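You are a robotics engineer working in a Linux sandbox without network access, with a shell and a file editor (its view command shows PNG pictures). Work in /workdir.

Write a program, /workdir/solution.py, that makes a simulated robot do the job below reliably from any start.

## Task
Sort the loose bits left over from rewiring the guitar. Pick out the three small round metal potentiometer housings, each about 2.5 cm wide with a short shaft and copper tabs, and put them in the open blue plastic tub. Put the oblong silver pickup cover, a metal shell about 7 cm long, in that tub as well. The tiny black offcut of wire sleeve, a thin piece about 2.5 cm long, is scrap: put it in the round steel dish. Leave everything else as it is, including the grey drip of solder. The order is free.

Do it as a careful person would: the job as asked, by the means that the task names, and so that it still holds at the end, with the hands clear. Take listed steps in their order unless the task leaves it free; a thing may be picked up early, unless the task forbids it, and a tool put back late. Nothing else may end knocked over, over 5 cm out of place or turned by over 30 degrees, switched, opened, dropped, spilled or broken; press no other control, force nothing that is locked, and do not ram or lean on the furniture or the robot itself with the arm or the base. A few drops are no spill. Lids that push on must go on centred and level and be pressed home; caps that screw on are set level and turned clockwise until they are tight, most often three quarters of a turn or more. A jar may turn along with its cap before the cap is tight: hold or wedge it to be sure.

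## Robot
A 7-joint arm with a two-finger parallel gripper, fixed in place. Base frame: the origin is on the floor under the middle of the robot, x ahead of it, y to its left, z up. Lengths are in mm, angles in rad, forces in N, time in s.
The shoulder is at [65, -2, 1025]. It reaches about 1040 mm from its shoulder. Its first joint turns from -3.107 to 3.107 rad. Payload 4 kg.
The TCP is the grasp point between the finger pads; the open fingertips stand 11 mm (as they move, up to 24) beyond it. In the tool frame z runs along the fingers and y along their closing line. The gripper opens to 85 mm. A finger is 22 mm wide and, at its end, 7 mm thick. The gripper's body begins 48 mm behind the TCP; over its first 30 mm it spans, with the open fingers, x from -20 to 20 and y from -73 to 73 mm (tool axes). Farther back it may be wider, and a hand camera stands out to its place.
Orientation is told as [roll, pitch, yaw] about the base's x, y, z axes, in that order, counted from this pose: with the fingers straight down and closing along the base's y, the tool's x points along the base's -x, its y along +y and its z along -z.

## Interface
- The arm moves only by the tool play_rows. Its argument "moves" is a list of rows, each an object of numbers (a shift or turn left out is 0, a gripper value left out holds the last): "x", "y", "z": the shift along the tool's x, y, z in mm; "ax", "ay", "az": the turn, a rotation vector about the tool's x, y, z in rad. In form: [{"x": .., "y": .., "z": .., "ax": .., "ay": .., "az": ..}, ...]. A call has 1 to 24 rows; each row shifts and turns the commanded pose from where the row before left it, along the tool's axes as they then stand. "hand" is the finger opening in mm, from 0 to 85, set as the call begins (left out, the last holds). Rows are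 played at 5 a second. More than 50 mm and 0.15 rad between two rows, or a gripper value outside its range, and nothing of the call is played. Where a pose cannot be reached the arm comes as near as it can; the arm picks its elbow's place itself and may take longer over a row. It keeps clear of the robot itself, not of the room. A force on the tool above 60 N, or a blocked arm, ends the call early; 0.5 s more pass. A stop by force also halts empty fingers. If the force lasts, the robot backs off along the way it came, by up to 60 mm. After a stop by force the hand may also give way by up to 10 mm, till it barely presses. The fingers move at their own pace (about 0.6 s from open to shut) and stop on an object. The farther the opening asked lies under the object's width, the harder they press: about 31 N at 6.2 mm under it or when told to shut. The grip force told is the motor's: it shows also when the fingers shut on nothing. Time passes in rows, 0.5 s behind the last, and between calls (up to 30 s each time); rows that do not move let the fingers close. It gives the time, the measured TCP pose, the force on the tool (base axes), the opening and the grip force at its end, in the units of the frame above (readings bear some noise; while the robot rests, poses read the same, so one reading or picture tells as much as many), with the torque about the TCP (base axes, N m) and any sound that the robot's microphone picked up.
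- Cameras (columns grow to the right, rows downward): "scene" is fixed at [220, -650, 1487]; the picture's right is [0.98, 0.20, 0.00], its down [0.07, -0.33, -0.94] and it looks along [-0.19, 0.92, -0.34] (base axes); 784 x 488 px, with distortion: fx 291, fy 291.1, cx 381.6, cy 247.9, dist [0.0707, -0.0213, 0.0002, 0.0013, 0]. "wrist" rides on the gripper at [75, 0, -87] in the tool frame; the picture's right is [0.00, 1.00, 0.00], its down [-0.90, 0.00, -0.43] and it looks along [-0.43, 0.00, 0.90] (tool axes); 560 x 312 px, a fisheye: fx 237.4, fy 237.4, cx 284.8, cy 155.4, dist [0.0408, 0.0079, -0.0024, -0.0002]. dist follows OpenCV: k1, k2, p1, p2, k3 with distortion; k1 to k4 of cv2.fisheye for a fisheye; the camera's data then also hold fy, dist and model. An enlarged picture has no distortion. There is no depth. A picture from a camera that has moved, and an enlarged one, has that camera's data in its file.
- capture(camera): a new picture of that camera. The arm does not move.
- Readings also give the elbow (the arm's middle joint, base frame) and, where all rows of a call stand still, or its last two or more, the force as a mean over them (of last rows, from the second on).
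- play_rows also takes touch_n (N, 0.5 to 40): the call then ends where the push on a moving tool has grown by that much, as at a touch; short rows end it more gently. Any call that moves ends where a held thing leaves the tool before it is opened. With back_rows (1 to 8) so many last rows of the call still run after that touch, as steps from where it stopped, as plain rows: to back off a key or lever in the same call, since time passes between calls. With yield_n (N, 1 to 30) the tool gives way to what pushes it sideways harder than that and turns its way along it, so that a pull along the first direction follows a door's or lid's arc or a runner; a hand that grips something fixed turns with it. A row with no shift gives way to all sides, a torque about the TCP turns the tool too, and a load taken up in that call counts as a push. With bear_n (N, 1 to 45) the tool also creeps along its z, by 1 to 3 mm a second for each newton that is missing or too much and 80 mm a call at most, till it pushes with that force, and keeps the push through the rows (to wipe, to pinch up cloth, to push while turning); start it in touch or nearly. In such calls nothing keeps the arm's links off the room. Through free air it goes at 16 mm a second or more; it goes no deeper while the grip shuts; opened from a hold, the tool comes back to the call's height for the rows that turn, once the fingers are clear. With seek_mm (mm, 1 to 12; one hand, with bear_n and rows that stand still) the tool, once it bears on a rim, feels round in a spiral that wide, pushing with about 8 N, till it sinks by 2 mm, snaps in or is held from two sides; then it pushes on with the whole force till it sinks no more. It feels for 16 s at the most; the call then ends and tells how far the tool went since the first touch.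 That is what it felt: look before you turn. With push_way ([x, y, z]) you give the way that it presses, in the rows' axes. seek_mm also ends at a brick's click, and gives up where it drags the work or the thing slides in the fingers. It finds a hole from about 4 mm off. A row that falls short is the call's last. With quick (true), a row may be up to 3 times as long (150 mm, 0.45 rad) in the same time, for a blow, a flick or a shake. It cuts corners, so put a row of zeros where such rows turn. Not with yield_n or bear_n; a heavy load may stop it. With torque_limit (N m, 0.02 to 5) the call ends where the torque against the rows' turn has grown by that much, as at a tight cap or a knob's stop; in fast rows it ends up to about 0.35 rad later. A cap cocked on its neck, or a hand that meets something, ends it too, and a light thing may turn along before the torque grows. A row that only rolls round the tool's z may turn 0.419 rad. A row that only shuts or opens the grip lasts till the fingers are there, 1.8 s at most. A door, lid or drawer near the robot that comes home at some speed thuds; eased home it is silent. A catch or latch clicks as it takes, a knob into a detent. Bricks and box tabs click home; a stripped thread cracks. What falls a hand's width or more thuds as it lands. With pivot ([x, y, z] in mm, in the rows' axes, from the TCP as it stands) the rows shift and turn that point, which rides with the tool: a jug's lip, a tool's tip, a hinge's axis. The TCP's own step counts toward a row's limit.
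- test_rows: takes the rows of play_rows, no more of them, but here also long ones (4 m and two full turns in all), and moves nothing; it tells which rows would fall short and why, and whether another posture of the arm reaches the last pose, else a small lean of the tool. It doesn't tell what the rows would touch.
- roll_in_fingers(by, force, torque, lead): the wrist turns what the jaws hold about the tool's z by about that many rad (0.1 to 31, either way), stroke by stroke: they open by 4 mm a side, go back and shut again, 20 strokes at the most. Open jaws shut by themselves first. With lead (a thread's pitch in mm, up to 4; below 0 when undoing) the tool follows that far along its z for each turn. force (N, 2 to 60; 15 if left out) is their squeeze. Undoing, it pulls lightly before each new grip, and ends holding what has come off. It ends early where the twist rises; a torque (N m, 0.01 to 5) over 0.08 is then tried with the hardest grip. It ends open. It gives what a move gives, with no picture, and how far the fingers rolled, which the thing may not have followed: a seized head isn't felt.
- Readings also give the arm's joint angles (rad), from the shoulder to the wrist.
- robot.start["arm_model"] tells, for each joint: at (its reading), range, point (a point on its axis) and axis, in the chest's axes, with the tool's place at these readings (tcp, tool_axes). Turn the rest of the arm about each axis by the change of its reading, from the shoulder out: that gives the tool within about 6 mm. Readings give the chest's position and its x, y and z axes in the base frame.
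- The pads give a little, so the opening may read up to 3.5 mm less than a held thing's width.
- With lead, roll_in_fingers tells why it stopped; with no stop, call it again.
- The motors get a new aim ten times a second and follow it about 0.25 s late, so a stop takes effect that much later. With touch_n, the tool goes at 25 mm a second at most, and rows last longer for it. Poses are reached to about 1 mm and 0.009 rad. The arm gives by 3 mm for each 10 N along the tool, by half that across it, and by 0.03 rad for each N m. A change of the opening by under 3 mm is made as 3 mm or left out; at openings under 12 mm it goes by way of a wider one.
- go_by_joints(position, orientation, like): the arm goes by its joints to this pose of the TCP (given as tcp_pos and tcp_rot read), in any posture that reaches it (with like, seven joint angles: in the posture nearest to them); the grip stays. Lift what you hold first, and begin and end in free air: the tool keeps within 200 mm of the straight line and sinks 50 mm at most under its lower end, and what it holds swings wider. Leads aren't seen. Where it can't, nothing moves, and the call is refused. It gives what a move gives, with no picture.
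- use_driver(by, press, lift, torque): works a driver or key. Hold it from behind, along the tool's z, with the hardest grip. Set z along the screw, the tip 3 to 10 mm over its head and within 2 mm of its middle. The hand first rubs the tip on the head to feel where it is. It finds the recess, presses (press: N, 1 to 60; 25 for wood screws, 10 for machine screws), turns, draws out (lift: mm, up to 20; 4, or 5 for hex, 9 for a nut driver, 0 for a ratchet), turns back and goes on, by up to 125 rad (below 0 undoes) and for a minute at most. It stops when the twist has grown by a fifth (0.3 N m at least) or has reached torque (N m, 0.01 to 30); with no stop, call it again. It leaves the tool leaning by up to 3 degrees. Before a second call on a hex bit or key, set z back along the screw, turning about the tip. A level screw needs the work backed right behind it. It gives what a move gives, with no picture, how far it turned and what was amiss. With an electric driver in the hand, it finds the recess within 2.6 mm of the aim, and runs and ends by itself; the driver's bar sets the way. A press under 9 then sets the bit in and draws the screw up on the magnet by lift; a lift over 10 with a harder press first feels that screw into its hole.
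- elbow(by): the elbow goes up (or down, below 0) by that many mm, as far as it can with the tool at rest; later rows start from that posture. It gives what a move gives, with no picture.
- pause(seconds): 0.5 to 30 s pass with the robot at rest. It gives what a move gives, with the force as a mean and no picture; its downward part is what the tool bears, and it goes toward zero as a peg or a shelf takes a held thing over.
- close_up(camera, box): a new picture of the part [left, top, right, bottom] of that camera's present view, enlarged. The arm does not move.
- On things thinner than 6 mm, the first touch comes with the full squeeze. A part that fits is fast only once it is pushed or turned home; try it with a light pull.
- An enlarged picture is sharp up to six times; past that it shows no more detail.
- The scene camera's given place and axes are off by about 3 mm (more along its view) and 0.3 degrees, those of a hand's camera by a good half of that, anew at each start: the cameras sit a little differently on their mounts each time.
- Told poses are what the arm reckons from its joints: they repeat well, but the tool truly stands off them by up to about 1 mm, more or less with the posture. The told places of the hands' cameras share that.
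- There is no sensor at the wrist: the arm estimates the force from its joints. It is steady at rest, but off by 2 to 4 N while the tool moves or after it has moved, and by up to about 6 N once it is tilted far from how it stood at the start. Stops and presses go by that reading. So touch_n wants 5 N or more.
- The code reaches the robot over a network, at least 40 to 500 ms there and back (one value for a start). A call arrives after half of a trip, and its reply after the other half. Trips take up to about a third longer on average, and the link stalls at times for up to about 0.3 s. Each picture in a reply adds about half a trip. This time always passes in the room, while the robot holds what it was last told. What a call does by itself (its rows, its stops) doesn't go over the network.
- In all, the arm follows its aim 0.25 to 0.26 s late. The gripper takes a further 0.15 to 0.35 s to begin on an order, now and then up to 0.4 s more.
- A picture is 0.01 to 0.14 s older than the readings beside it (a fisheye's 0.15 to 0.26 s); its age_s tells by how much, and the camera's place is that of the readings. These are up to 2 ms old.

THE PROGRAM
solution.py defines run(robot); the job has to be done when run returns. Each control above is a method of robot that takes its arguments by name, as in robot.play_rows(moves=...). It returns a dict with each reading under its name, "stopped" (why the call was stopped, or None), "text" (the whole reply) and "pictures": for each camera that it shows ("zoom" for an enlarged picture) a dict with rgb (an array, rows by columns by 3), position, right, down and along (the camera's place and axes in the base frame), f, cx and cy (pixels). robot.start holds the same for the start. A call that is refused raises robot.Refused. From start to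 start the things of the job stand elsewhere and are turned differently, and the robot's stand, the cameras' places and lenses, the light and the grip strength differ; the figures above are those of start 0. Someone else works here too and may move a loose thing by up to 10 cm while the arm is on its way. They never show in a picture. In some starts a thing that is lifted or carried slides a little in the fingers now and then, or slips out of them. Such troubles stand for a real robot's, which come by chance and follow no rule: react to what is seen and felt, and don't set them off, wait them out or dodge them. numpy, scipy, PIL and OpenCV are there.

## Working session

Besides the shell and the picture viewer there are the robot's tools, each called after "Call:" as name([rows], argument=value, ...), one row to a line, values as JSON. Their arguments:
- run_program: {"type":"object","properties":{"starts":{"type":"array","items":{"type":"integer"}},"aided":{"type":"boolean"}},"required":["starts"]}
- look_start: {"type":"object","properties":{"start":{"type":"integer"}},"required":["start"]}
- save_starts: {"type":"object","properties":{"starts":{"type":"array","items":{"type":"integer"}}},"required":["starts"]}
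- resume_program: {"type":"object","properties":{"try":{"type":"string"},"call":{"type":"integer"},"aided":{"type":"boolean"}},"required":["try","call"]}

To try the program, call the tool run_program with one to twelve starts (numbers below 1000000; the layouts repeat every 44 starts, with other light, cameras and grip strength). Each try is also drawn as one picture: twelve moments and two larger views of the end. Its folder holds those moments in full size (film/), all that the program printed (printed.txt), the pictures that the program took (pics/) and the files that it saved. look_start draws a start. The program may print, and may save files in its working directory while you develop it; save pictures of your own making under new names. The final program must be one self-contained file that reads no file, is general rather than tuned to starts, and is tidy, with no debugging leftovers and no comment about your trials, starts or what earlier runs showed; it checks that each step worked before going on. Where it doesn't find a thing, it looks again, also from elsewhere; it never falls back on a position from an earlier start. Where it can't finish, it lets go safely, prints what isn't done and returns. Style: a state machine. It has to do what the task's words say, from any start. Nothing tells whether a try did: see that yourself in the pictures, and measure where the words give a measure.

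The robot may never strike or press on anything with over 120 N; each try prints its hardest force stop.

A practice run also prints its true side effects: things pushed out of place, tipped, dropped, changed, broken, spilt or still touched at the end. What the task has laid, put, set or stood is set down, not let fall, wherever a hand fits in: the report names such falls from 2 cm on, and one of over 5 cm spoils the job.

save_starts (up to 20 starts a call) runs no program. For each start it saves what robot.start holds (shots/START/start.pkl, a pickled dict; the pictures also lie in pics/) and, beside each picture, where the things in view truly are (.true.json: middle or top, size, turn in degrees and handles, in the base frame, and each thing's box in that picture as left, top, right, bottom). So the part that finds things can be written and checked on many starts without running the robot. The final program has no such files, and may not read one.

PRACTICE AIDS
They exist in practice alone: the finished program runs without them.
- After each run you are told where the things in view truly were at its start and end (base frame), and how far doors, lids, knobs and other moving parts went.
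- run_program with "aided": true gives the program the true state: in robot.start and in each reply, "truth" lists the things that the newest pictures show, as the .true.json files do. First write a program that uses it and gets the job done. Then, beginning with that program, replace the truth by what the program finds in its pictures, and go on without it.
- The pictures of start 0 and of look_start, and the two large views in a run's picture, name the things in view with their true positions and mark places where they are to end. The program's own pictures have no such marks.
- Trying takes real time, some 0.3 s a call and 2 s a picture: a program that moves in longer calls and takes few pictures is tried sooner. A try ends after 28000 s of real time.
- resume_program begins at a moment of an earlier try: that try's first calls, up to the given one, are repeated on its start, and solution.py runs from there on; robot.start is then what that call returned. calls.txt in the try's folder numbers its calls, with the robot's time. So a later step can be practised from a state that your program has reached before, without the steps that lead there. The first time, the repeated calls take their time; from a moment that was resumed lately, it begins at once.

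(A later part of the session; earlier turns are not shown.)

View /workdir/m1.png

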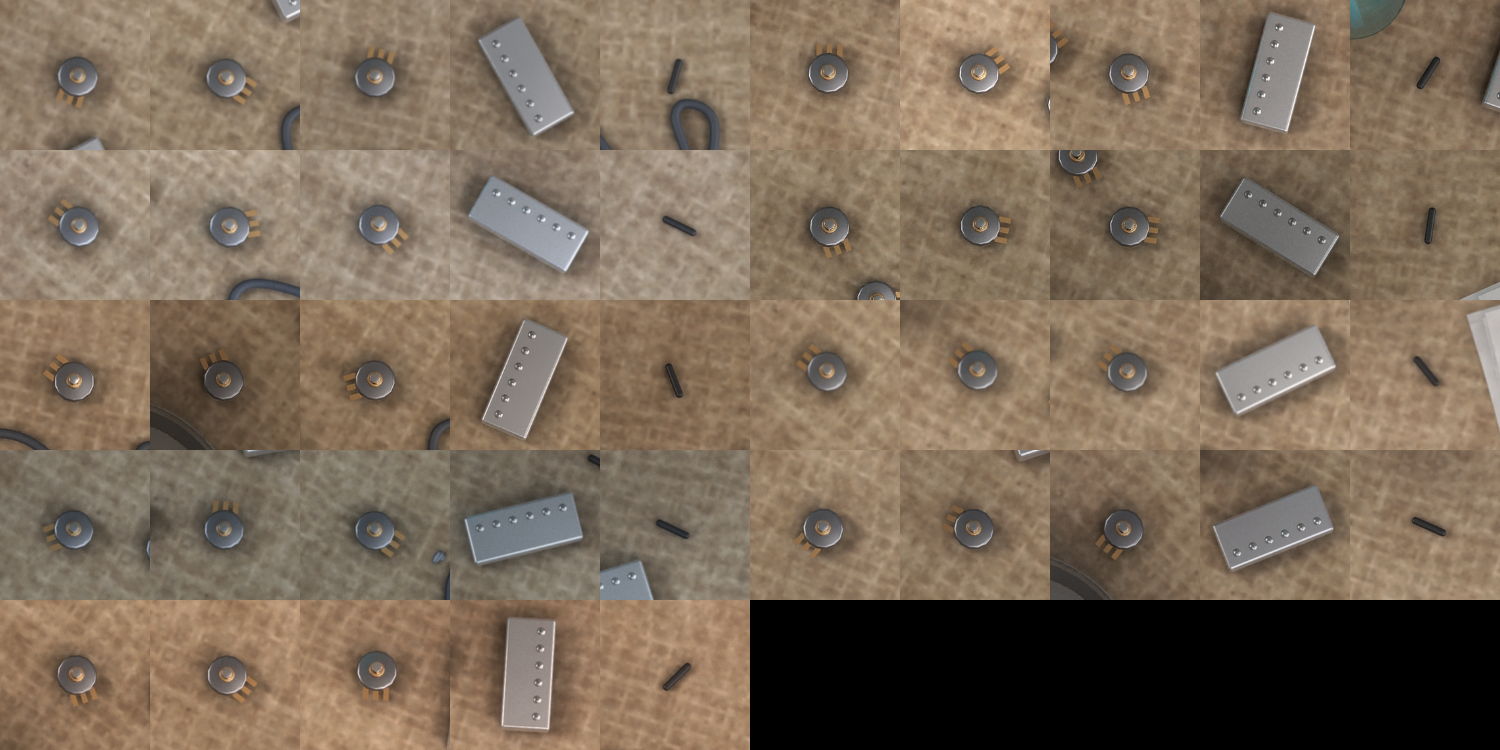

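```bash
cd /workdir; mkdir -p parts; cat > parts/10_head.py <<'E'
"""Sorts the loose bits on the bench: three pots and the pickup cover go in the
blue tub, the sleeve offcut goes in the steel dish.

Lengths are in mm, angles in rad. All seeing is done with the wrist camera:
whatever does not have the colour of the bench's cloth is a thing.
"""
from dataclasses import dataclass

import cv2
import numpy as np
from scipy import ndimage, optimize
from scipy.spatial.transform import Rotation


@dataclass(frozen=True)
class Kind:
    name: str
    count: int
    home: str
    length: float
    width: float
    top: float      # height of the face that shows from above
    height: float


POT = Kind("potentiometer housing", 3, "tub", 23.5, 23.5, 10, 21)
COVER = Kind("pickup cover", 1, "tub", 66, 29, 14, 16)
OFFCUT = Kind("sleeve offcut", 1, "dish", 22, 4, 2, 4)
KINDS = (COVER, POT, OFFCUT)

UP = np.array([0.0, 0.0, 1.0])
TOOL_DOWN = np.diag([-1.0, 1.0, -1.0])
CAMERA_IN_TOOL = np.array([75.0, 0.0, -87.0])
CAMERA_TILT = 0.445


def heading(angle):
    return np.array([np.cos(angle), np.sin(angle)])


def bearing(vector):
    return float(np.arctan2(vector[1], vector[0]))


def wrap(angle, period=2 * np.pi):
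    return (angle + period / 2) % period - period / 2


def disc(diameter):
    size = int(round(diameter)) | 1
    return cv2.getStructuringElement(cv2.MORPH_ELLIPSE, (size, size))


# ---------------------------------------------------------------- the hand

def tip_reach(opening):
    """How far the fingertips stand beyond the TCP; they swing on an arc."""
    sine = 0.644 - (85 - opening) / 114.3
    return 11 + 57.15 * (np.sqrt(1 - sine ** 2) - 0.765)


def finger_parts(opening):
    """The parts of both fingers, each as (half width in x, four corners in y and z)."""
    h, e = opening / 2, tip_reach(opening)
    joint = -66 - 0.3 * opening
    one = [(11, [(h, e), (h + 7, e), (h + 7, e - 40), (h, e - 40)]),
           (10, [(h + 7, e - 5), (h + 15, e - 6), (h + 15, e - 40), (h + 7, e - 40)]),
           (14, [(h + 15, e - 39), (h + 33, e - 46), (h + 33, e - 58), (h + 15, e - 58)]),
           (18, [(h + 33, e - 48), (70, joint), (52, joint - 8), (h + 18, e - 56)]),
           (19, [(h, e - 42), (h + 15, e - 42), (22, -80), (5, -80)])]
    return [(half, np.array(corners, float) * [side, 1]) for half, corners in one for side in (-1, 1)]


def part_points(half, corners, spacing):
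    """Points that fill a part given as by finger_parts."""
    def steps(length):
        return np.linspace(0, 1, int(np.ceil(length / spacing)) + 1)
    a, b, c, d = corners
    x, s, t = (g.reshape(-1, 1) for g in np.meshgrid(
        steps(2 * half), steps(np.linalg.norm(b - a)), steps(np.linalg.norm(d - a))))
    return np.hstack([(2 * x - 1) * half, (a + (b - a) * s) * (1 - t) + (d + (c - d) * s) * t])


PALM = (20, np.array([(-20, -48), (20, -48), (43, -85), (-43, -85)], float))


def box_points(low, high, spacing):
    axes = [np.linspace(a, b, int(np.ceil((b - a) / spacing)) + 1) for a, b in zip(low, high)]
    return np.stack(np.meshgrid(*axes), -1).reshape(-1, 3)


def hand_points(opening, spacing=14):
    """The shape of fingers, palm, cameras and wrist as points in the tool frame."""
    points = [part_points(*part, spacing) for part in finger_parts(opening) + [PALM]]
    for low, high in (((50, -14, -125), (97, 14, -86)), ((36, -51, -165), (78, 51, -143)),
                      ((-55, -18, -124), (-31, 18, -85))):
        points.append(box_points(low, high, 2 * spacing))
    ring = [(*(42 * heading(a)), z) for a in np.arange(8) * np.pi / 4 for z in range(-350, -90, 25)]
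    return np.vstack(points + [ring])


E
cat > parts/20_view.py <<'E'
# ---------------------------------------------------------------- pictures

class Grid:
    """A square patch of a level plane; rows run along y, columns along x."""

    def __init__(self, middle, half, cell):
        self.cell = cell
        self.origin = np.asarray(middle, float) - half
        self.size = int(2 * half / cell) + 1
        steps = np.arange(self.size) * cell
        self.xy = np.stack(np.meshgrid(steps, steps), -1) + self.origin

    def place(self, pixel):
        return self.origin + np.asarray(pixel, float) * self.cell

    def read(self, layer, xy):
        index = np.clip(np.rint((xy - self.origin) / self.cell).astype(int), 0, self.size - 1)
        return layer[index[..., 1], index[..., 0]]


class View:
    """A wrist picture, with its colours told relative to those of the cloth."""

    def __init__(self, picture, opening, cloth=None):
        self.picture = picture
        self.eye = np.asarray(picture["position"], float)
        self.axes = np.array([picture["right"], picture["down"], picture["along"]], float)
        rgb = cv2.GaussianBlur(picture["rgb"].astype(np.float32), (0, 0), 0.8)
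        red, green, blue = np.log(rgb + 6).transpose(2, 0, 1)
        warm, tint, light = red - blue, green - (red + blue) / 2, np.log(rgb.mean(2) + 6)
        self.valid = self._free_of_hand(opening)
        self.cloth = cloth if cloth is not None else self._commonest(warm[self.valid & (light > 4)])
        plain = self.valid & (abs(warm - self.cloth) < 0.08) & (light > 3.7)
        if plain.mean() < 0.02:
            plain = self.valid
        else:
            self.cloth = float(np.median(warm[plain]))
        self.warm = warm - self.cloth
        self.tint = tint - np.median(tint[plain])
        self.light = light - self._local_mean(light, plain)
        # 0 on the cloth, over 1 on a thing
        self.odd = np.maximum.reduce([-self.warm / 0.14, self.warm / 0.4, abs(self.tint) / 0.09,
                                      -self.light / 0.55, self.light / 0.5]).astype(np.float32)

    @staticmethod
    def _commonest(values):
        counts, edges = np.histogram(values, np.arange(-0.3, 1.0, 0.01))
        return float(edges[np.argmax(ndimage.gaussian_filter1d(counts.astype(float), 2))] + 0.005)

    @staticmethod
    def _local_mean(layer, where):
        def smooth(image):
            return cv2.blur(cv2.blur(image.astype(np.float32), (41, 41)), (41, 41))
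        return (smooth(layer * where) + 0.01 * np.median(layer[where])) / (smooth(where) + 0.01)

    def _free_of_hand(self, opening):
        rows, columns = self.picture["rgb"].shape[:2]
        hidden = np.zeros((rows, columns), np.uint8)
        right, down, along = self.axes
        sine, cosine = np.sin(CAMERA_TILT), np.cos(CAMERA_TILT)
        tool = np.array([-cosine * down - sine * along, right, cosine * along - sine * down])
        for part in finger_parts(opening) + [PALM]:
            pixels = self.project(self.eye + (part_points(*part, 10) - CAMERA_IN_TOOL) @ tool)
            pixels = np.clip(pixels[pixels[:, 0] > -1e4], -4000, 4000).astype(np.int32)
            if len(pixels) > 2:
                cv2.fillConvexPoly(hidden, cv2.convexHull(pixels), 1)
        hidden = cv2.dilate(hidden, disc(self.picture["f"] * 0.05))
        if self.picture.get("model") == "fisheye":
            v, u = np.ogrid[:rows, :columns]
            hidden[np.hypot(u - self.picture["cx"], v - self.picture["cy"]) > 1.1 * self.picture["f"]] = 1
        return hidden == 0

    def project(self, points):
        """The pixels of points in the base frame; far off the picture for those behind the lens."""
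        local = (np.asarray(points, float) - self.eye) @ self.axes.T
        side, depth = local[..., :2], local[..., 2:]
        if self.picture.get("model") == "fisheye":
            radius = np.maximum(np.linalg.norm(side, axis=-1, keepdims=True), 1e-9)
            angle = np.arctan2(radius, depth)
            scale = angle * np.polyval([*self.picture["dist"][::-1], 1], angle ** 2) / radius
        else:
            scale = 1 / np.maximum(depth, 1e-3)
        pixels = side * scale * self.picture["f"] + [self.picture["cx"], self.picture["cy"]]
        return np.where(depth > 5, pixels, -1e5).astype(np.float32)

    def lay(self, grid, z, *layers):
        """Layers of the picture as they lie on the plane at height z; first, where it is seen."""
        pixels = self.project(np.dstack([grid.xy, np.full(grid.xy.shape[:2], z)]))
        laid = [cv2.remap(np.float32(layer), pixels, None, cv2.INTER_LINEAR) for layer in (self.valid, *layers)]
        return [laid[0] > 0.99] + laid[1:]

    def aim(self, z):
        """Where the middle of the picture falls on the plane at height z."""
        rows, columns = self.picture["rgb"].shape[:2]
        offset = (np.array([columns, rows]) / 2 - [self.picture["cx"], self.picture["cy"]]) / self.picture["f"]
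        ray = np.array([*offset, 1]) @ self.axes
        return (self.eye + ray * (z - self.eye[2]) / ray[2])[:2]


E
cat > dev.py <<'E'
import glob,pickle,cv2,numpy as np
src=''.join(open(f).read() for f in sorted(glob.glob('/workdir/parts/*.py')))
open('/workdir/built.py','w').write(src)
from built import *
STARTS=[1,3,5,10,13,16,19,21,30]
def load(s):
    o,t,tops=pickle.load(open(f'/workdir/runs/006_start{s}/survey.pkl','rb'))
    return o,t,tops
def overlay(v):
    im=v.picture['rgb'][...,::-1].copy()
    im[v.odd>1]=(im[v.odd>1]*0.5+[0,0,120]).astype(np.uint8);im[~v.valid]=(im[~v.valid]*0.5+[100,0,0]).astype(np.uint8)
    return im
E
cat > t1.py <<'E'
from dev import *
R=[]
for s in (5,10):
    o,t,tops=load(s)
    vs=[View(p,85) for p in o];print([round(v.cloth,2) for v in vs])
    R.append(np.hstack([np.vstack([overlay(vs[2]),overlay(vs[10])])[:560],overlay(vs[3]),overlay(vs[7])]))
cv2.imwrite('m1.png',np.vstack(R))
E
python3 t1.py
```

```text
[0.4, 0.41, 0.41, 0.41, 0.4, 0.42, 0.4, 0.42, 0.41, 0.42, 0.41, 0.43]
[0.19, 0.2, 0.2, 0.2, 0.19, 0.2, 0.19, 0.2, 0.19, 0.2, 0.19, 0.2]
```

View /workdir/m1.png

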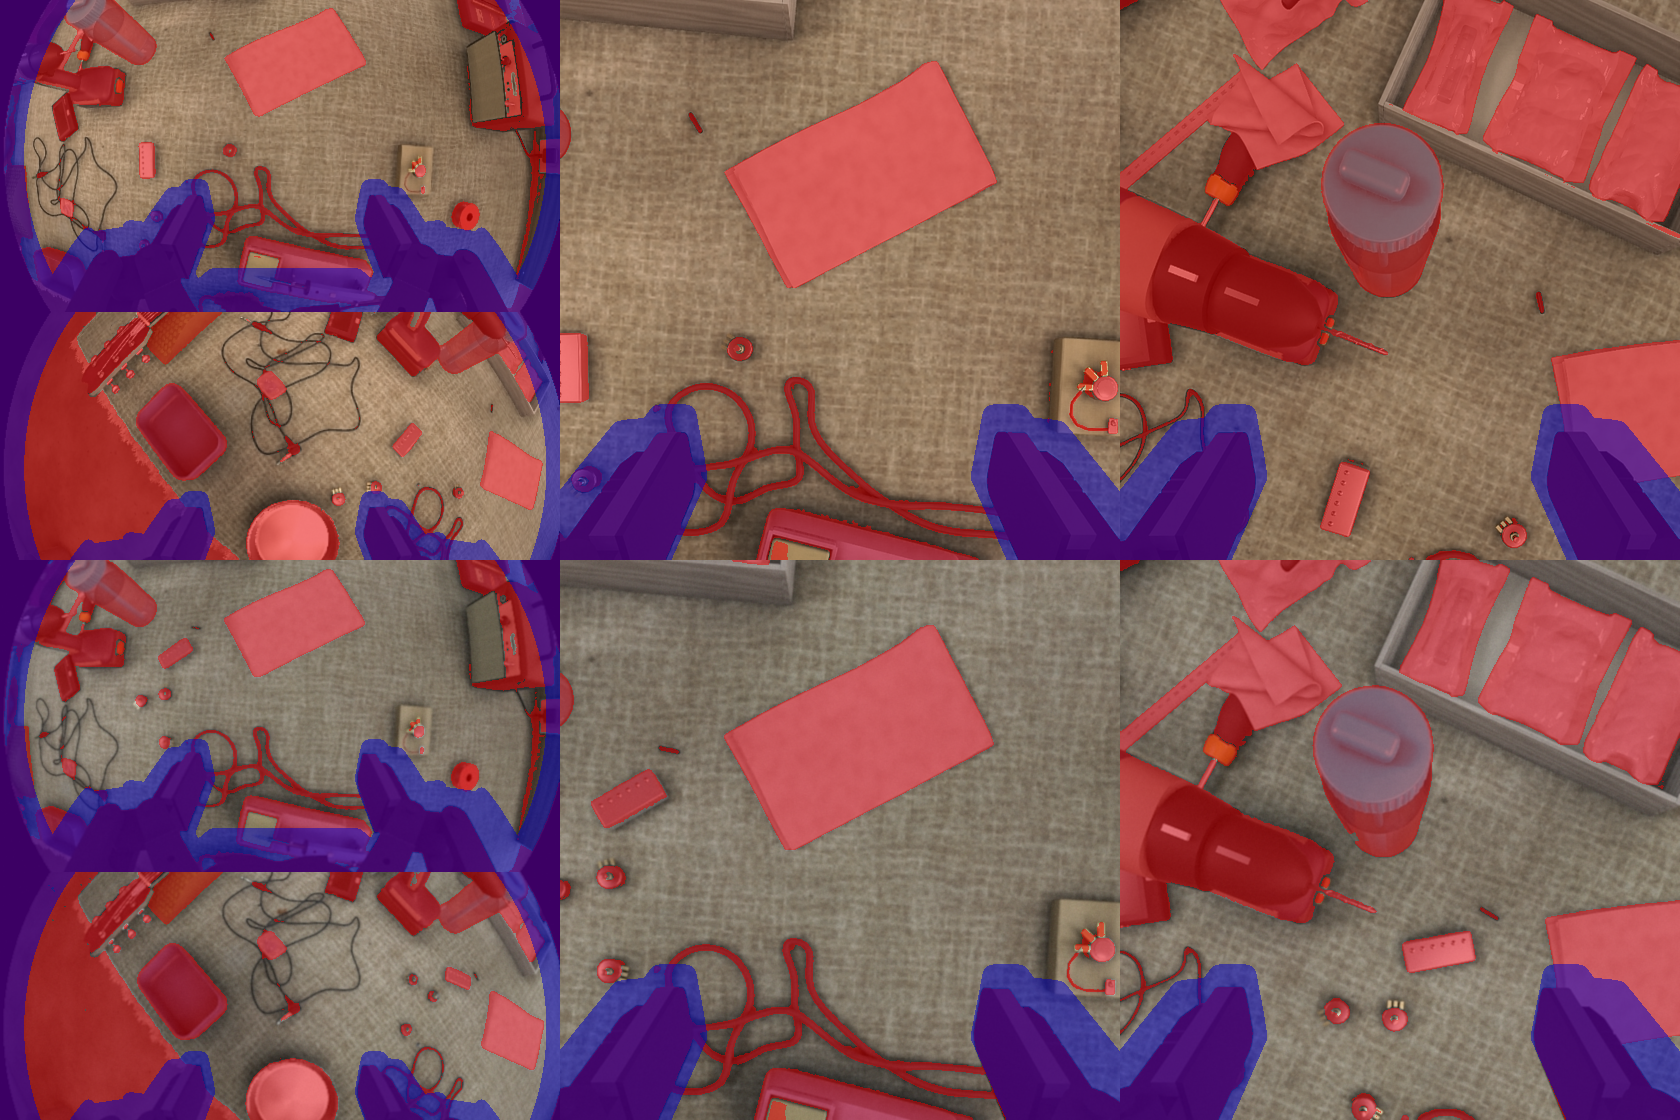

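```bash
cd /workdir; sed -i 's/disc(self.picture\["f"\] \* 0.05)/disc(self.picture["f"] * 0.04)/' parts/20_view.py
cat > parts/30_find.py <<'E'
# ---------------------------------------------------------------- finding things

def bench_level(first, second):
    """The height of the plane on which the cloth's weave agrees in two pictures."""
    def agreement(z):
        grid = Grid((first.aim(z) + second.aim(z)) / 2, 180, 2)
        (seen_a, a, odd_a), (seen_b, b, odd_b) = (v.lay(grid, z, v.light, v.odd) for v in (first, second))
        both = seen_a & seen_b & (odd_a < 1) & (odd_b < 1)
        if both.sum() < 2000:
            return -1.0
        a, b = (np.clip(w - cv2.blur(w, (9, 9)), -0.1, 0.1)[both] for w in (a, b))
        return float(np.corrcoef(a, b)[0, 1])

    coarse = max(np.arange(first.eye[2] - 600, first.eye[2] - 250, 4), key=agreement)
    fine = max(np.arange(coarse - 4, coarse + 4, 0.5), key=agreement)
    return float(fine), agreement(fine)


def blobs(mask, least, most):
    """The connected parts of a mask whose cell count is in range, as (rows, columns)."""
    count, labels, stats, _ = cv2.connectedComponentsWithStats(mask.astype(np.uint8))
    for label in range(1, count):
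        left, top, width, height, area = stats[label]
        if least <= area <= most:
            rows, columns = np.nonzero(labels[top:top + height, left:left + width] == label)
            yield rows + top, columns + left


def solid(mask, hole, neck):
    """A mask with holes of up to `hole` cells filled and parts thinner than `neck` cut off."""
    mask = mask.astype(np.uint8)
    for cells in list(blobs(mask == 0, 1, hole)):
        mask[cells] = 1
    return cv2.morphologyEx(mask, cv2.MORPH_OPEN, disc(neck), borderValue=0) > 0


def oblong(points):
    """Middle, direction of the long side, length and width of the box round some points."""
    middle, (length, width), degrees = cv2.minAreaRect(np.float32(points))
    if length < width:
        length, width, degrees = width, length, degrees + 90
    return np.array(middle), np.radians(degrees), length, width


@dataclass
class Sighting:
    kind: Kind
    xy: np.ndarray
    angle: float        # of the long side, or of a pot's tabs
    misfit: float       # under 1 for a thing that lies as it should, under 2 for a tumbled one
    eye: np.ndarray
    outline: np.ndarray


def find_bits(view, kind, level, middle, half):
    """All that looks like a bit of that kind within `half` of a point on the given level."""
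    grid = Grid(middle, half, 0.5 if half <= 150 else 0.8)
    z, area = level + kind.top, grid.cell ** 2
    seen, warm, light, tint = view.lay(grid, z, view.warm, view.light, view.tint)
    near_unseen = cv2.dilate(np.uint8(~seen), disc(3), borderType=cv2.BORDER_CONSTANT, borderValue=1) > 0
    if kind is OFFCUT:
        masks = [seen & (light < limit) for limit in (-0.45, -0.7)]
    else:
        metal = seen & ((warm < -0.14) | (light < -0.55) | (light > 0.5))
        masks = [solid(metal, 150 / area, neck / grid.cell) for neck in (10, 17)]
    size = kind.length * kind.width / area
    found = []
    for cells in (cells for mask in masks for cells in blobs(mask, 0.3 * size, 2 * size)):
        if near_unseen[cells].any() or abs(np.median(tint[cells])) > 0.09 or np.median(warm[cells]) < -0.65:
            continue
        points = grid.xy[cells]
        xy, angle, length, width = oblong(points)
        parallax = (xy - view.eye[:2]) * kind.top / (view.eye[2] - z)
        if kind is POT:
            angle = bearing(parallax)
        # The sides that face the camera may or may not show; the far edges are the top's own.
        errors, xy = [], np.zeros(2)
        for axis, known in ((heading(angle), kind.length), (heading(angle + np.pi / 2), kind.width)):
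            along, slant = points @ axis, parallax @ axis
            excess = np.ptp(along) + grid.cell - known
            side = np.clip(excess, 0, abs(slant))
            xy += axis * ((along.min() + along.max()) / 2 + np.sign(slant) * side / 2)
            errors.append(abs(excess - side) / (2 + 0.1 * known))
        fullness = len(points) * area / cv2.contourArea(cv2.convexHull(np.float32(points)))
        misfit = max(*errors, (1 - fullness) / 0.15)
        if kind is POT:
            offsets = grid.xy - xy
            radius = np.hypot(offsets[..., 0], offsets[..., 1])
            copper = np.clip(warm - 0.08, 0, 0.2) * seen * (radius < 20)
            angle = bearing((offsets * (copper * (radius > 12))[..., None]).sum((0, 1)))
            misfit = max(misfit, 2.5 - copper.sum() * area)
        elif kind is COVER:
            misfit = max(misfit, -np.median(light[cells]) / 0.5)
        else:
            around = (np.linalg.norm(grid.xy - xy, axis=-1) < 18) & seen
            misfit = max(misfit, ((light[around] < -0.45).sum() - len(points)) * area / 150)
        if misfit < 2.2:
            found.append(Sighting(kind, xy, angle, misfit, view.eye, points))
    found.sort(key=lambda s: s.misfit)
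    return [s for i, s in enumerate(found) if all(np.linalg.norm(s.xy - t.xy) > 10 for t in found[:i])]


def height_error(sightings, level):
    """How far over its supposed height the rays to a bit cross; None if they are too alike to tell."""
    places = np.array([s.xy for s in sightings])
    slopes = np.array([(s.eye[:2] - s.xy) / (s.eye[2] - level) for s in sightings])
    places, slopes = places - places.mean(0), slopes - slopes.mean(0)
    spread = (slopes ** 2).sum()
    return float(-(places * slopes).sum() / spread) if spread > 0.02 else None


@dataclass
class Vessel:
    """An open container with a rim in the form of a rounded box."""
    name: str
    length: float
    width: float
    corner: float
    height: float
    taper: float        # how far the foot stands in from the rim
    xy: np.ndarray = None
    angle: float = 0.0

    def outline(self, xy, angle, inset):
        turns = np.linspace(0, 2 * np.pi, 48, endpoint=False) + 0.01
        unit = np.stack([np.cos(turns), np.sin(turns)], 1)
        core = np.array([self.length, self.width]) / 2 - self.corner
        local = np.sign(unit) * core + unit * (self.corner - inset)
        return xy + local @ np.array([heading(angle), heading(angle + np.pi / 2)])

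    def beyond_rim(self, xy):
        """Level distance of points from the rim's outline: negative inside."""
        local = (xy - self.xy) @ np.array([heading(self.angle), heading(self.angle + np.pi / 2)]).T
        over = abs(local) - (np.array([self.length, self.width]) / 2 - self.corner)
        return np.linalg.norm(np.maximum(over, 0), axis=-1) + np.minimum(over.max(-1), 0) - self.corner

    def wall_distance(self, points, level):
        rise = points[..., 2] - level
        inset = self.taper * np.clip(1 - rise / self.height, 0, 1) + 2
        sideways = abs(self.beyond_rim(points[..., :2]) + inset) - 2
        return np.where(rise > self.height, np.hypot(np.maximum(sideways, 0), rise - self.height), sideways)


def find_vessel(view, vessel, level, middle, half):
    """The best fit of a vessel's silhouette to a blob of its colour: (overlap, xy, angle) or None."""
    grid = Grid(middle, half, 1.5)
    rim, area = level + vessel.height, grid.cell ** 2
    seen, warm, tint, odd = view.lay(grid, rim, view.warm, view.tint, view.odd)
    if vessel.name == "tub":
        mask = (warm < -0.6) & (tint < 0.12)
    else:
        mask = (odd > 0.8) & (warm > -0.6) & (abs(tint) < 0.09)
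    shrink = (view.eye[2] - rim) / (view.eye[2] - level)

    def silhouette(pose):
        foot = vessel.outline(pose[:2], pose[2] / 60, vessel.taper)
        points = np.vstack([vessel.outline(pose[:2], pose[2] / 60, 0), view.eye[:2] + (foot - view.eye[:2]) * shrink])
        image = np.zeros(seen.shape, np.uint8)
        cv2.fillConvexPoly(image, cv2.convexHull(np.int32((points - grid.origin) / grid.cell * 16)), 1, shift=4)
        return image > 0

    best, size = None, vessel.length * vessel.width / area
    for cells in blobs(solid(mask & seen, 0.3 * size, 22 / grid.cell), 0.3 * size, 1.6 * size):
        hull = np.zeros(seen.shape, np.uint8)
        cv2.fillConvexPoly(hull, cv2.convexHull(np.int32(np.stack(cells[::-1], 1))), 1)
        blob = (hull > 0) & seen

        def mismatch(pose):
            shape = silhouette(pose) & seen
            return -np.count_nonzero(shape & blob) / np.count_nonzero(shape | blob)

        xy, angle, _, _ = oblong(grid.xy[cells])
        for turn in (0, np.pi / 2) if vessel.length > vessel.width else (0,):
            start = np.array([*xy, (angle + turn) * 60])
            fit = optimize.minimize(mismatch, start, method="Nelder-Mead", options={
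                "initial_simplex": start + np.vstack([np.zeros(3), 12 * np.eye(3)]), "xatol": 0.3, "fatol": 1e-3})
            shown = np.count_nonzero(silhouette(fit.x) & seen) / size
            if -fit.fun > 0.88 and shown > 0.5 and (best is None or -fit.fun > best[0]):
                best = (-fit.fun, fit.x[:2], fit.x[2] / 60)
    return best


E
cat > t2.py <<'E'
from dev import *
import time,sys
N={POT:'spare pot',COVER:'pickup cover',OFFCUT:'sleeve offcut'}
for s in STARTS:
    o,t,tops=load(s)
    t0=time.time()
    vs=[View(p,85) for p in o]
    level,c=bench_level(vs[1],vs[3]);l2=bench_level(vs[7],vs[9])
    print('==',s,level,round(c,2),np.round(l2,2),round(time.time()-t0,1))
    for k in KINDS:
        tr=[x for x in t if x['name']==N[k]];res=[[] for _ in tr];false=[]
        for i,v in enumerate(vs[1::2]+[View(p,85) for p,_ in tops]):
            for b in find_bits(v,k,level,v.aim(level),300 if i<6 else 120):
                d=[np.linalg.norm(b.xy-x['centre'][:2]) for x in tr];j=np.argmin(d)
                if d[j]<12: res[j].append((b,d[j],np.degrees(wrap(b.angle-np.radians(tr[j]['yaw']-(90 if k is POT else 0)),2*np.pi if k is POT else np.pi))))
                else: false.append((i,*np.round(b.xy).astype(int).tolist(),round(float(b.misfit),1)))
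        print(' ',k.name[:6],' | '.join(f"n{len(r)} mis{max(x[0].misfit for x in r):.1f} err{max(x[1] for x in r):.1f} ang{max(abs(x[2]) for x in r):.0f} h{height_error([x[0] for x in r],level) or 99:.0f}" if r else 'MISS' for r in res),'FALSE',false)
    for ves,nm in ((Vessel('tub',150,100,20,45,3),'parts tub'),(Vessel('dish',150,150,75,42,12),'steel parts dish')):
        tr=[x for x in t if x['name']==nm][0]
        f=[find_vessel(v,ves,level,(450,350),400) for v in vs[::2]]
        print('  ',ves.name,[(round(x[0],2),*np.round(x[1]-tr['centre'][:2]).tolist()) if x else None for x in f])
E
python3 t2.py
```

```text
== 1 758.0999999999999 0.85 [758.3    0.83] 1.6
  pickup n4 mis0.2 err1.9 ang0 h2 FALSE []
  potent n5 mis0.2 err2.6 ang17 h3 | n3 mis0.1 err1.7 ang1 h3 | n6 mis0.6 err2.5 ang14 h2 FALSE []
  sleeve n6 mis0.7 err1.5 ang4 h1 FALSE [(0, 655, 129, 1.5), (0, 545, 126, 1.5), (0, 573, 22, 1.6), (0, 457, 360, 1.7), (0, 511, -75, 1.9), (1, 513, 69, 0.8), (1, 522, -51, 1.1), (1, 516, -95, 1.2), (1, 511, 90, 1.8), (1, 672, -224, 1.8), (1, 623, 15, 2.1), (2, 740, 325, 2.1), (3, 619, 500, 1.1), (3, 667, 140, 1.2), (3, 663, 262, 1.4), (4, 478, 477, 1.0), (4, 570, 510, 1.3), (4, 526, 114, 1.7), (4, 523, 226, 1.7), (4, 659, 494, 2.1), (5, 564, 510, 0.8), (5, 575, 497, 1.4), (5, 572, 566, 2.0), (7, 529, 147, 0.8), (9, 666, 261, 1.7), (10, 561, 44, 1.5)]
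   tub [(np.float64(0.94), 1.0, 1.0), None, None, None, (np.float64(0.95), -5.0, 0.0), (np.float64(0.98), -1.0, -0.0)]
   dish [(np.float64(0.94), 442.0, -234.0), (np.float64(0.9), 452.0, -234.0), (np.float64(0.91), 468.0, -228.0), (np.float64(0.94), 471.0, -226.0), None, (np.float64(0.98), -1.0, 4.0)]
== 3 764.3 0.89 [763.8    0.93] 1.3
  pickup n6 mis0.3 err2.7 ang1 h1 FALSE []
  potent n5 mis0.1 err3.3 ang2 h-2 | n5 mis0.3 err2.7 ang3 h-1 | n7 mis2.2 err2.4 ang9 h-1 FALSE [(1, 639, -172, 0.0), (1, 467, 133, 2.1), (5, 535, 606, 1.9)]
  sleeve n6 mis0.5 err2.5 ang3 h-1 FALSE [(0, 360, -45, 0.9), (0, 535, 216, 1.0), (0, 616, 131, 1.5), (0, 555, 115, 1.5), (0, 544, 176, 1.5), (0, 690, 248, 1.6), (0, 540, 285, 1.8), (1, 528, 131, 0.3), (1, 707, 242, 0.6), (1, 493, -65, 0.7), (1, 523, 48, 0.9), (1, 500, 97, 1.2), (1, 492, -90, 1.4), (3, 999, 149, 1.0), (3, 709, 253, 1.7), (4, 411, 329, 0.7), (4, 458, 144, 1.6), (4, 461, 486, 2.1), (4, 466, 509, 2.1), (4, 660, 593, 2.1), (4, 518, 161, 2.2), (5, 550, 229, 1.0), (5, 579, 595, 1.1), (5, 459, 466, 1.9), (5, 574, 666, 1.9), (5, 460, 483, 1.9)]
   tub [(np.float64(0.91), 3.0, -8.0), None, None, None, (np.float64(0.91), 3.0, -5.0), (np.float64(0.95), 2.0, -2.0)]
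   dish [(np.float64(0.96), -0.0, -1.0), None, None, None, None, (np.float64(0.97), 1.0, 1.0)]
== 5 759.5999999999999 0.85 [757.2    0.87] 1.4
  pickup n5 mis0.4 err4.6 ang1 h1 FALSE [(0, 466, 88, 2.0), (5, 499, 525, 1.8)]
  potent n6 mis0.2 err4.6 ang7 h0 | n5 mis0.2 err4.1 ang7 h4 | n4 mis0.2 err3.2 ang4 h1 FALSE [(1, 635, -223, 0.0), (5, 533, 556, 1.8)]
  sleeve n5 mis0.7 err4.2 ang2 h-0 FALSE [(0, 520, 87, 0.5), (0, 508, -26, 1.3), (0, 525, 3, 1.4), (0, 557, 82, 1.4), (0, 743, 427, 2.0), (0, 541, 127, 2.1), (1, 476, -48, 0.3), (1, 665, -173, 0.6), (1, 640, -173, 0.9), (1, 518, -2, 0.9), (1, 504, -33, 0.9), (1, 510, 142, 1.4), (2, 663, 128, 1.4), (3, 660, 294, 1.0), (3, 661, 462, 1.3), (3, 890, 499, 2.1), (4, 531, 126, 0.4), (4, 600, 542, 0.6), (4, 602, 417, 0.6), (4, 646, 136, 1.4), (4, 469, 484, 1.7), (4, 519, 159, 1.8), (4, 528, 274, 2.0), (5, 523, 277, 0.6), (5, 620, 497, 1.3), (5, 566, 652, 1.9), (5, 450, 310, 2.0)]
   tub [(np.float64(0.95), -2.0, 2.0), None, None, None, (np.float64(0.96), -5.0, 2.0), (np.float64(0.97), -3.0, 0.0)]
   dish [None, None, None, None, None, (np.float64(0.98), -4.0, 2.0)]
== 10 754.0 0.66 [755.4    0.83] 1.4
  pickup n7 mis0.3 err4.4 ang1 h4 FALSE []
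  potent n8 mis0.3 err3.3 ang9 h2 | n8 mis1.7 err4.7 ang15 h4 | n6 mis0.3 err5.3 ang7 h5 FALSE [(1, 637, -222, 0.0), (5, 534, 557, 1.8)]
  sleeve n6 mis0.7 err3.1 ang3 h4 FALSE [(0, 533, 199, 0.4), (0, 351, -52, 0.6), (0, 533, 168, 1.2), (0, 673, 253, 1.5), (0, 554, 68, 1.7), (0, 571, 73, 1.8), (0, 543, 128, 2.2), (1, 630, -172, 0.3), (1, 542, 148, 0.5), (1, 505, -33, 0.8), (1, 521, 1, 1.0), (1, 511, 145, 1.3), (1, 674, -173, 1.4), (1, 527, 86, 1.5), (1, 511, 124, 1.7), (1, 598, 249, 1.8), (2, 617, 161, 1.4), (3, 672, 519, 2.0), (3, 672, 311, 2.0), (3, 993, 100, 2.1), (4, 604, 543, 0.8), (4, 476, 527, 1.1), (4, 407, 283, 1.3), (4, 462, 462, 1.7), (4, 659, 546, 2.2), (5, 463, 468, 1.5), (5, 574, 617, 2.0), (5, 603, 645, 2.1), (5, 457, 415, 2.1), (5, 567, 654, 2.1), (8, 675, 313, 1.2)]
   tub [(np.float64(0.94), -2.0, 4.0), None, None, None, (np.float64(0.95), -5.0, 3.0), (np.float64(0.98), -1.0, 0.0)]
   dish [None, None, None, None, None, (np.float64(0.97), -3.0, 3.0)]
== 13 757.4000000000001 0.86 [755.7    0.84] 1.3
  pickup n6 mis0.2 err3.4 ang0 h1 FALSE [(5, 553, 576, 1.7)]
  potent n4 mis0.1 err1.8 ang5 h3 | n6 mis0.3 err2.3 ang6 h2 | n5 mis0.3 err3.6 ang8 h-1 FALSE [(1, 692, -172, 0.1), (5, 587, 607, 1.8)]
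  sleeve n7 mis1.1 err2.9 ang3 h1 FALSE [(0, 712, 285, 1.0), (0, 408, 239, 1.0), (0, 565, 23, 1.5), (0, 581, 54, 1.6), (0, 560, 168, 1.9), (0, 678, 121, 2.2), (1, 658, -124, 0.6), (1, 830, 298, 0.8), (1, 560, 17, 0.8), (1, 683, -124, 0.8), (1, 574, 49, 1.0), (2, 658, 112, 0.7), (2, 830, 299, 1.9), (3, 787, 443, 1.7), (4, 657, 592, 0.8), (4, 507, 147, 1.3), (4, 634, 598, 1.6), (4, 563, 169, 1.8), (4, 590, 177, 1.8), (4, 709, 286, 1.8), (4, 515, 513, 1.9), (4, 579, 216, 2.1), (4, 510, 491, 2.2), (5, 582, 213, 1.0), (5, 605, 231, 1.2), (5, 567, 622, 1.8), (5, 514, 522, 1.9), (5, 511, 485, 2.1)]
   tub [(np.float64(0.95), 3.0, 2.0), (np.float64(0.95), -27.0, -14.0), None, None, (np.float64(0.94), 0.0, 2.0), (np.float64(0.98), 2.0, 1.0)]
   dish [(np.float64(0.97), 1.0, 4.0), None, None, None, None, (np.float64(0.97), 1.0, 2.0)]
== 16 761.8 0.9 [761.9    0.83] 1.5
  pickup n6 mis0.1 err2.3 ang1 h0 FALSE []
  potent n10 mis1.2 err2.7 ang22 h0 | n6 mis0.3 err2.3 ang9 h0 | n7 mis0.1 err2.3 ang6 h0 FALSE [(5, 538, 508, 1.9)]
  sleeve n7 mis0.9 err3.0 ang1 h-1 FALSE [(0, 530, -50, 1.3), (0, 514, -76, 1.5), (0, 738, 207, 2.0), (1, 524, -54, 0.9), (1, 664, 215, 1.4), (1, 516, 91, 1.5), (1, 480, 122, 1.6), (2, 847, 197, 0.3), (2, 631, 25, 1.6), (2, 675, 167, 1.7), (3, 603, 492, 0.3), (3, 673, 232, 1.7), (3, 893, 446, 1.7), (4, 525, 111, 0.9), (4, 605, 492, 0.9), (4, 661, 493, 2.1), (5, 625, 449, 1.8), (5, 570, 603, 1.8), (6, 839, 193, 0.8), (7, 737, 327, 1.6), (10, 842, 193, 1.3)]
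   tub [(np.float64(0.94), 3.0, 0.0), None, None, None, (np.float64(0.95), -1.0, -1.0), (np.float64(0.98), 2.0, 0.0)]
   dish [None, (np.float64(0.9), 453.0, -236.0), (np.float64(0.91), 471.0, -228.0), (np.float64(0.95), 469.0, -226.0), None, (np.float64(0.97), 2.0, 4.0)]
== 19 763.0 0.87 [761.2    0.84] 1.4
  pickup n4 mis0.0 err3.2 ang1 h0 FALSE []
  potent n8 mis0.1 err3.2 ang13 h-2 | n6 mis0.2 err2.7 ang9 h-1 | n5 mis0.2 err2.5 ang2 h-2 FALSE [(5, 536, 507, 1.8)]
  sleeve n4 mis0.6 err2.4 ang4 h-2 FALSE [(0, 664, 195, 1.3), (0, 558, 216, 1.5), (0, 532, -47, 1.7), (0, 510, 67, 1.7), (0, 543, 75, 2.1), (0, 509, 86, 2.2), (1, 522, -55, 1.0), (1, 645, -227, 1.2), (1, 674, -227, 1.4), (1, 513, 87, 1.5), (1, 597, 258, 1.8), (2, 682, 196, 0.5), (2, 631, 23, 1.2), (2, 805, 347, 1.8), (3, 604, 489, 1.1), (3, 893, 446, 1.7), (4, 523, 107, 1.4), (4, 517, 452, 1.4), (4, 401, 287, 1.5), (4, 474, 435, 1.6), (4, 601, 272, 1.9), (4, 659, 491, 2.2), (5, 490, 269, 0.9), (5, 567, 602, 1.8), (5, 587, 274, 2.0), (5, 627, 491, 2.1), (5, 512, 515, 2.2), (8, 682, 202, 1.8), (9, 576, 224, 1.7)]
   tub [(np.float64(0.93), 1.0, -8.0), None, None, None, (np.float64(0.93), -3.0, -4.0), (np.float64(0.97), 0.0, -3.0)]
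   dish [None, (np.float64(0.89), 453.0, -238.0), (np.float64(0.91), 470.0, -229.0), (np.float64(0.95), 470.0, -225.0), (np.float64(0.88), 456.0, -230.0), (np.float64(0.98), 1.0, 2.0)]
== 21 757.8 0.87 [759.2    0.93] 1.5
  pickup n6 mis0.6 err4.2 ang1 h3 FALSE []
  potent n4 mis0.1 err2.8 ang2 h1 | n5 mis1.6 err4.1 ang20 h1 | n8 mis2.1 err5.1 ang74 h3 FALSE [(1, 643, -172, 0.2), (5, 538, 610, 1.9)]
  sleeve n7 mis0.5 err4.0 ang5 h1 FALSE [(0, 525, 60, 1.4), (0, 734, 344, 1.7), (0, 623, 135, 1.8), (0, 738, 280, 1.8), (0, 538, 219, 1.8), (0, 563, 166, 2.0), (1, 510, 13, 0.7), (1, 527, 51, 1.0), (1, 529, 139, 1.3), (3, 884, 551, 2.1), (4, 574, 243, 0.9), (4, 730, 345, 1.5), (4, 662, 598, 2.1), (5, 582, 599, 0.3), (5, 462, 486, 1.6), (5, 551, 229, 1.6), (5, 338, 237, 1.8), (5, 461, 469, 1.8), (5, 576, 670, 1.9)]
   tub [(np.float64(0.93), 2.0, 1.0), None, None, None, (np.float64(0.93), 2.0, 1.0), (np.float64(0.97), 2.0, 2.0)]
   dish [None, None, None, None, None, (np.float64(0.97), 2.0, 3.0)]
== 30 759.7 0.9 [761.6    0.93] 1.2
  pickup n4 mis0.3 err2.4 ang1 h3 FALSE []
  potent n6 mis0.2 err2.5 ang20 h2 | n6 mis0.2 err3.1 ang4 h0 | n3 mis0.2 err2.6 ang15 h4 FALSE [(1, 638, -171, 0.0), (5, 533, 608, 2.0)]
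  sleeve n7 mis0.6 err2.1 ang2 h0 FALSE [(0, 408, 329, 0.6), (0, 621, 134, 1.6), (0, 554, 119, 1.6), (0, 522, 137, 1.9), (0, 525, 49, 2.0), (1, 522, 52, 1.9), (1, 672, -124, 2.0), (4, 595, 452, 0.8), (4, 501, 100, 1.1), (4, 688, 256, 1.4), (4, 455, 145, 1.5), (4, 536, 177, 1.7), (4, 658, 596, 2.1), (4, 623, 551, 2.2), (5, 635, 361, 1.1), (5, 459, 524, 1.4), (5, 419, 533, 1.9), (8, 412, 334, 1.9), (8, 393, 302, 2.2)]
   tub [(np.float64(0.94), -1.0, 2.0), None, None, None, (np.float64(0.95), -1.0, 1.0), (np.float64(0.98), -3.0, 1.0)]
   dish [None, None, None, None, None, (np.float64(0.97), -4.0, 2.0)]
```

```bash
cd /workdir; python3 - <<'E'
p='parts/30_find.py';s=open(p).read()
s=s.replace('''    seen, warm, light, tint = view.lay(grid, z, view.warm, view.light, view.tint)
''','''    seen, warm, light, tint, odd = view.lay(grid, z, view.warm, view.light, view.tint, view.odd)
''')
s=s.replace('''        fullness = len(points) * area / cv2.contourArea(cv2.convexHull(np.float32(points)))
        misfit = max(*errors, (1 - fullness) / 0.15)
        if kind is POT:
            offsets = grid.xy - xy
            radius = np.hypot(offsets[..., 0], offsets[..., 1])
            copper = np.clip(warm - 0.08, 0, 0.2) * seen * (radius < 20)
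            angle = bearing((offsets * (copper * (radius > 12))[..., None]).sum((0, 1)))
            misfit = max(misfit, 2.5 - copper.sum() * area)
        elif kind is COVER:
            misfit = max(misfit, -np.median(light[cells]) / 0.5)
        else:
            around = (np.linalg.norm(grid.xy - xy, axis=-1) < 18) & seen
            misfit = max(misfit, ((light[around] < -0.45).sum() - len(points)) * area / 150)
        if misfit < 2.2:
''','''        fullness = len(points) * area / max(cv2.contourArea(cv2.convexHull(np.float32(points))), 1)
        misfit = max(*errors, (1 - fullness) / 0.15)
        if misfit >= 2:
            continue
        offsets = Grid((0, 0), 20, 1).xy
        if kind is POT:
            radius = np.linalg.norm(offsets, axis=-1)
            copper = np.clip(grid.read(warm, xy + offsets) - 0.08, 0, 0.2) * grid.read(seen, xy + offsets) * (radius < 20)
            angle = bearing((offsets * (copper * (radius > 12))[..., None]).sum((0, 1)))
            misfit = max(misfit, 2.5 - copper.sum())
        elif kind is COVER:
            misfit = max(misfit, -np.median(light[cells]) / 0.5)
        else:
            # Unlike a stretch of cable, the offcut has bare cloth beyond both of its ends.
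            along, across = offsets @ heading(angle), abs(offsets @ heading(angle + np.pi / 2))
            around = grid.read(odd, xy + offsets)
            ends = [around[(across < 6) & (abs(along - end) < 2.5)] for end in (-16.5, 16.5)]
            misfit = max(misfit, *(np.percentile(end, 90) / 0.6 for end in ends),
                         np.mean(around[(abs(along) < 12) & (abs(across - 7) < 2.5)] > 1) / 0.25)
        if misfit < 2:
''')
s=s.replace('''            shown = np.count_nonzero(silhouette(fit.x) & seen) / size
            if -fit.fun > 0.88 and shown > 0.5 and (best is None or -fit.fun > best[0]):
''','''            shape = silhouette(fit.x)
            overhang = ndimage.distance_transform_edt(~shape)[blob].max() * grid.cell
            fits = -fit.fun > 0.88 and overhang < 7 and np.count_nonzero(shape & seen) > 0.5 * size
            if fits and (best is None or -fit.fun > best[0]):
''').replace('22 / grid.cell','26 / grid.cell')
s=s.replace('''        shrink''','''        shrink''')
s+='''class Room:
    """The space over the bench. A cell is free once bare cloth has been seen through it."""
    CELL = 8
    LOW, HIGH, TALLEST = np.array([120.0, -400.0]), np.array([1080.0, 840.0]), 245

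    def __init__(self, level):
        self.level = level
        self.origin = np.array([*self.LOW, level + 20])
        axes = [np.arange(a, b, self.CELL) for a, b in zip(self.origin, [*self.HIGH, level + self.TALLEST + 100])]
        self.cells = np.stack(np.meshgrid(*axes, indexing="ij"), -1).astype(np.float32)
        self.taken = self.cells[..., 2] < level + self.TALLEST
        self.looked_at = np.zeros_like(self.taken)
        self.distance = None

    def carve(self, view):
        things = cv2.dilate(np.uint8(view.odd > 1), disc(view.picture["f"] * 0.016))
        states = np.where(view.valid, 1 + things, 0).astype(np.uint8)
        u, v = np.rint(view.project(self.cells[self.taken])).astype(int).T
        inside = (u >= 0) & (v >= 0) & (u < states.shape[1]) & (v < states.shape[0])
        state = np.zeros(len(u), np.uint8)
        state[inside] = states[v[inside], u[inside]]
        self.looked_at[self.taken] |= state > 0
        self.taken[self.taken] = state != 1
        self.distance = None

    def clearance(self, points):
        """How far points are from anything that stands well over the bench."""
        if self.distance is None:
            self.distance = ndimage.distance_transform_edt(~(self.taken & self.looked_at)).astype(np.float32) * self.CELL
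        index = np.moveaxis((points - self.origin) / self.CELL, -1, 0)
        above = np.maximum(points[..., 2] - self.cells[0, 0, -1, 2], 0)
        return ndimage.map_coordinates(self.distance, index, order=1, mode="nearest") + above


'''
open(p,'w').write(s)
E
cat > t3.py <<'E'
from dev import *
import time
N={POT:'spare pot',COVER:'pickup cover',OFFCUT:'sleeve offcut'}
ims=[]
for s in STARTS:
    o,t,tops=load(s)
    vs=[View(p,85) for p in o]
    level,c=bench_level(vs[1],vs[3]);line=f'{s}: '
    for k in KINDS:
        tr=[x for x in t if x['name']==N[k]];res=[[] for _ in tr];false=[]
        for i,v in enumerate(vs[1::2]):
            for b in find_bits(v,k,level,v.aim(level),300):
                d=[np.linalg.norm(b.xy-x['centre'][:2]) for x in tr];j=np.argmin(d)
                if d[j]<12: res[j].append(round(float(b.misfit),1))
                else: false.append((i,*np.round(b.xy).astype(int).tolist(),round(float(b.misfit),1)))
        line+=f'{res} F{false}  '
    for ves,nm in ((Vessel('tub',150,100,20,45,3),'parts tub'),(Vessel('dish',150,150,75,42,12),'steel parts dish')):
        tr=[x for x in t if x['name']==nm][0]
        f=[find_vessel(v,ves,level,(450,350),400) for v in vs[::2]]
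        line+=ves.name+str([int(np.linalg.norm(x[1]-tr['centre'][:2])) for x in f if x])
    print(line)
    if s in (1,10,13):
        t0=time.time();r=Room(level)
        for v in vs:r.carve(v)
        r.clearance(np.zeros((1,3)));print(time.time()-t0)
        occ=r.taken&r.looked_at
        H=(occ*(r.cells[...,2]-level)).max(2)
        im=cv2.applyColorMap(np.uint8(H),cv2.COLORMAP_TURBO)[::-1,::-1];im=cv2.resize(im,None,fx=3.6,fy=3.6,interpolation=0)
        for x in t:
            if x['name'] in N.values() or x['name'] in('drill chuck','parts tub','steel parts dish'):
                cv2.circle(im,(int((840-x['centre'][1])/8*3.6),int((1080-x['centre'][0])/8*3.6)),4,(255,255,255),1)
        ims.append(im)
cv2.imwrite('m1.png',np.hstack(ims))
E
python3 t3.py
```

```text
1: [[0.2, 0.2]] F[]  [[0.0, 0.0, 0.2], [0.0], [0.2, 0.2, 0.6, 0.1, 0.0]] F[]  [[1.4, 1.1, 1.4, 1.4]] F[(0, 655, 129, 1.8), (1, 672, -224, 1.8), (3, 667, 140, 1.5), (3, 663, 262, 1.8), (4, 523, 226, 1.7), (4, 570, 510, 1.8), (5, 564, 510, 1.9), (5, 575, 497, 2.0)]  tub[1, 4, 1]dish[4]
0.4431006908416748
3: [[0.0, 0.0, 0.3, 0.2]] F[]  [[0.1, 0.0, 0.1], [0.0, 0.3, 0.2], [0.0, 0.1, 0.0]] F[(1, 639, -172, 0.0), (5, 535, 606, 1.9)]  [[0.3, 0.4, 0.3, 0.5]] F[(0, 690, 248, 1.7), (0, 540, 285, 1.8), (1, 707, 242, 1.2), (3, 999, 149, 1.5), (3, 709, 253, 1.8), (4, 411, 329, 1.2)]  tub[8, 5, 2]dish[1, 1]
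5: [[0.0, 0.4, 0.4, 0.0]] F[(0, 466, 88, 2.0), (5, 499, 525, 1.8)]  [[0.1, 0.2, 0.1, 0.2, 0.1], [0.2, 0.1, 0.0], [0.2, 0.1]] F[(1, 635, -223, 0.0), (5, 533, 556, 1.8)]  [[0.3, 0.7, 0.5, 0.3]] F[(1, 665, -173, 1.4), (1, 640, -173, 1.6), (2, 663, 128, 1.8), (3, 661, 462, 1.3), (4, 646, 136, 1.7), (4, 528, 274, 2.0), (5, 523, 277, 1.5)]  tub[3, 5, 2]dish[4]
10: [[0.1, 0.0, 0.3, 0.0]] F[]  [[0.1, 0.3, 0.2, 0.1], [1.4, 0.1, 0.4, 0.2], [0.0, 0.3, 0.1, 0.0]] F[(1, 637, -222, 0.0), (5, 534, 557, 1.8)]  [[0.5, 0.7, 0.4, 0.6]] F[(0, 673, 253, 1.8), (1, 630, -172, 1.3), (1, 674, -173, 1.4), (4, 407, 283, 1.5), (5, 463, 468, 1.6)]  tub[4, 5, 1]dish[3]
0.42902374267578125
13: [[0.0, 0.0, 0.1, 0.0]] F[(5, 553, 576, 1.7)]  [[0.0, 0.1, 0.1], [0.0, 0.1, 0.3, 0.0], [0.1, 0.3, 0.3]] F[(1, 692, -172, 0.1), (5, 587, 607, 1.8)]  [[1.1, 1.0, 1.1, 0.7, 0.6]] F[(0, 712, 285, 1.7), (1, 683, -124, 1.4), (1, 658, -124, 1.5), (1, 830, 298, 1.6), (2, 830, 299, 1.9), (4, 709, 286, 1.8), (5, 514, 522, 1.9)]  tub[3, 40, 2, 1]dish[3, 2]
0.44271063804626465
16: [[0.0, 0.1, 0.0, 0.0]] F[]  [[1.3, 0.3, 0.0, 0.9, 0.1], [0.0, 0.3, 0.2], [0.1, 0.1, 0.1, 0.1]] F[(5, 538, 508, 1.9)]  [[0.5, 0.5, 0.4, 0.4]] F[(0, 738, 207, 2.0), (1, 664, 215, 1.6), (2, 631, 25, 1.6), (2, 675, 167, 1.8), (3, 673, 232, 1.8)]  tub[3, 1, 2]dish[4]
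19: [[0.0, 0.0]] F[]  [[0.0, 0.0, 0.1, 0.1, 0.0], [0.1, 0.1, 0.0, 0.1], [0.2, 0.1]] F[(5, 536, 507, 1.8)]  [[0.3, 0.5, 0.3]] F[(0, 558, 216, 1.5), (0, 664, 195, 1.7), (1, 674, -227, 1.4), (1, 645, -227, 1.6), (1, 597, 258, 1.8), (2, 631, 23, 1.2), (2, 682, 196, 1.7), (4, 401, 287, 1.7), (4, 601, 272, 1.9), (5, 490, 269, 2.0)]  tub[7, 7, 3]dish[2]
21: [[0.0, 0.0, 0.2, 0.2, 0.6]] F[]  [[0.0, 0.1, 0.1], [0.1, 0.1, 1.5], [1.0, 0.3, 0.1]] F[(1, 643, -172, 0.2), (5, 538, 610, 1.9)]  [[0.4, 0.4, 0.4, 0.3, 0.5]] F[(0, 734, 344, 1.8), (0, 738, 280, 1.9), (4, 730, 345, 1.8), (5, 582, 599, 1.8)]  tub[2, 2, 3]dish[5, 4]
30: [[0.3, 0.0]] F[]  [[0.0, 0.1, 0.2, 0.2], [0.0, 0.1, 0.0, 0.2], [0.2, 0.0]] F[(1, 638, -171, 0.0), (5, 533, 608, 2.0)]  [[0.5, 0.4, 0.5, 0.6, 0.5]] F[(0, 621, 134, 1.7), (1, 672, -124, 2.0), (4, 688, 256, 1.6), (5, 635, 361, 1.9)]  tub[1, 1, 2]dish[3]
```

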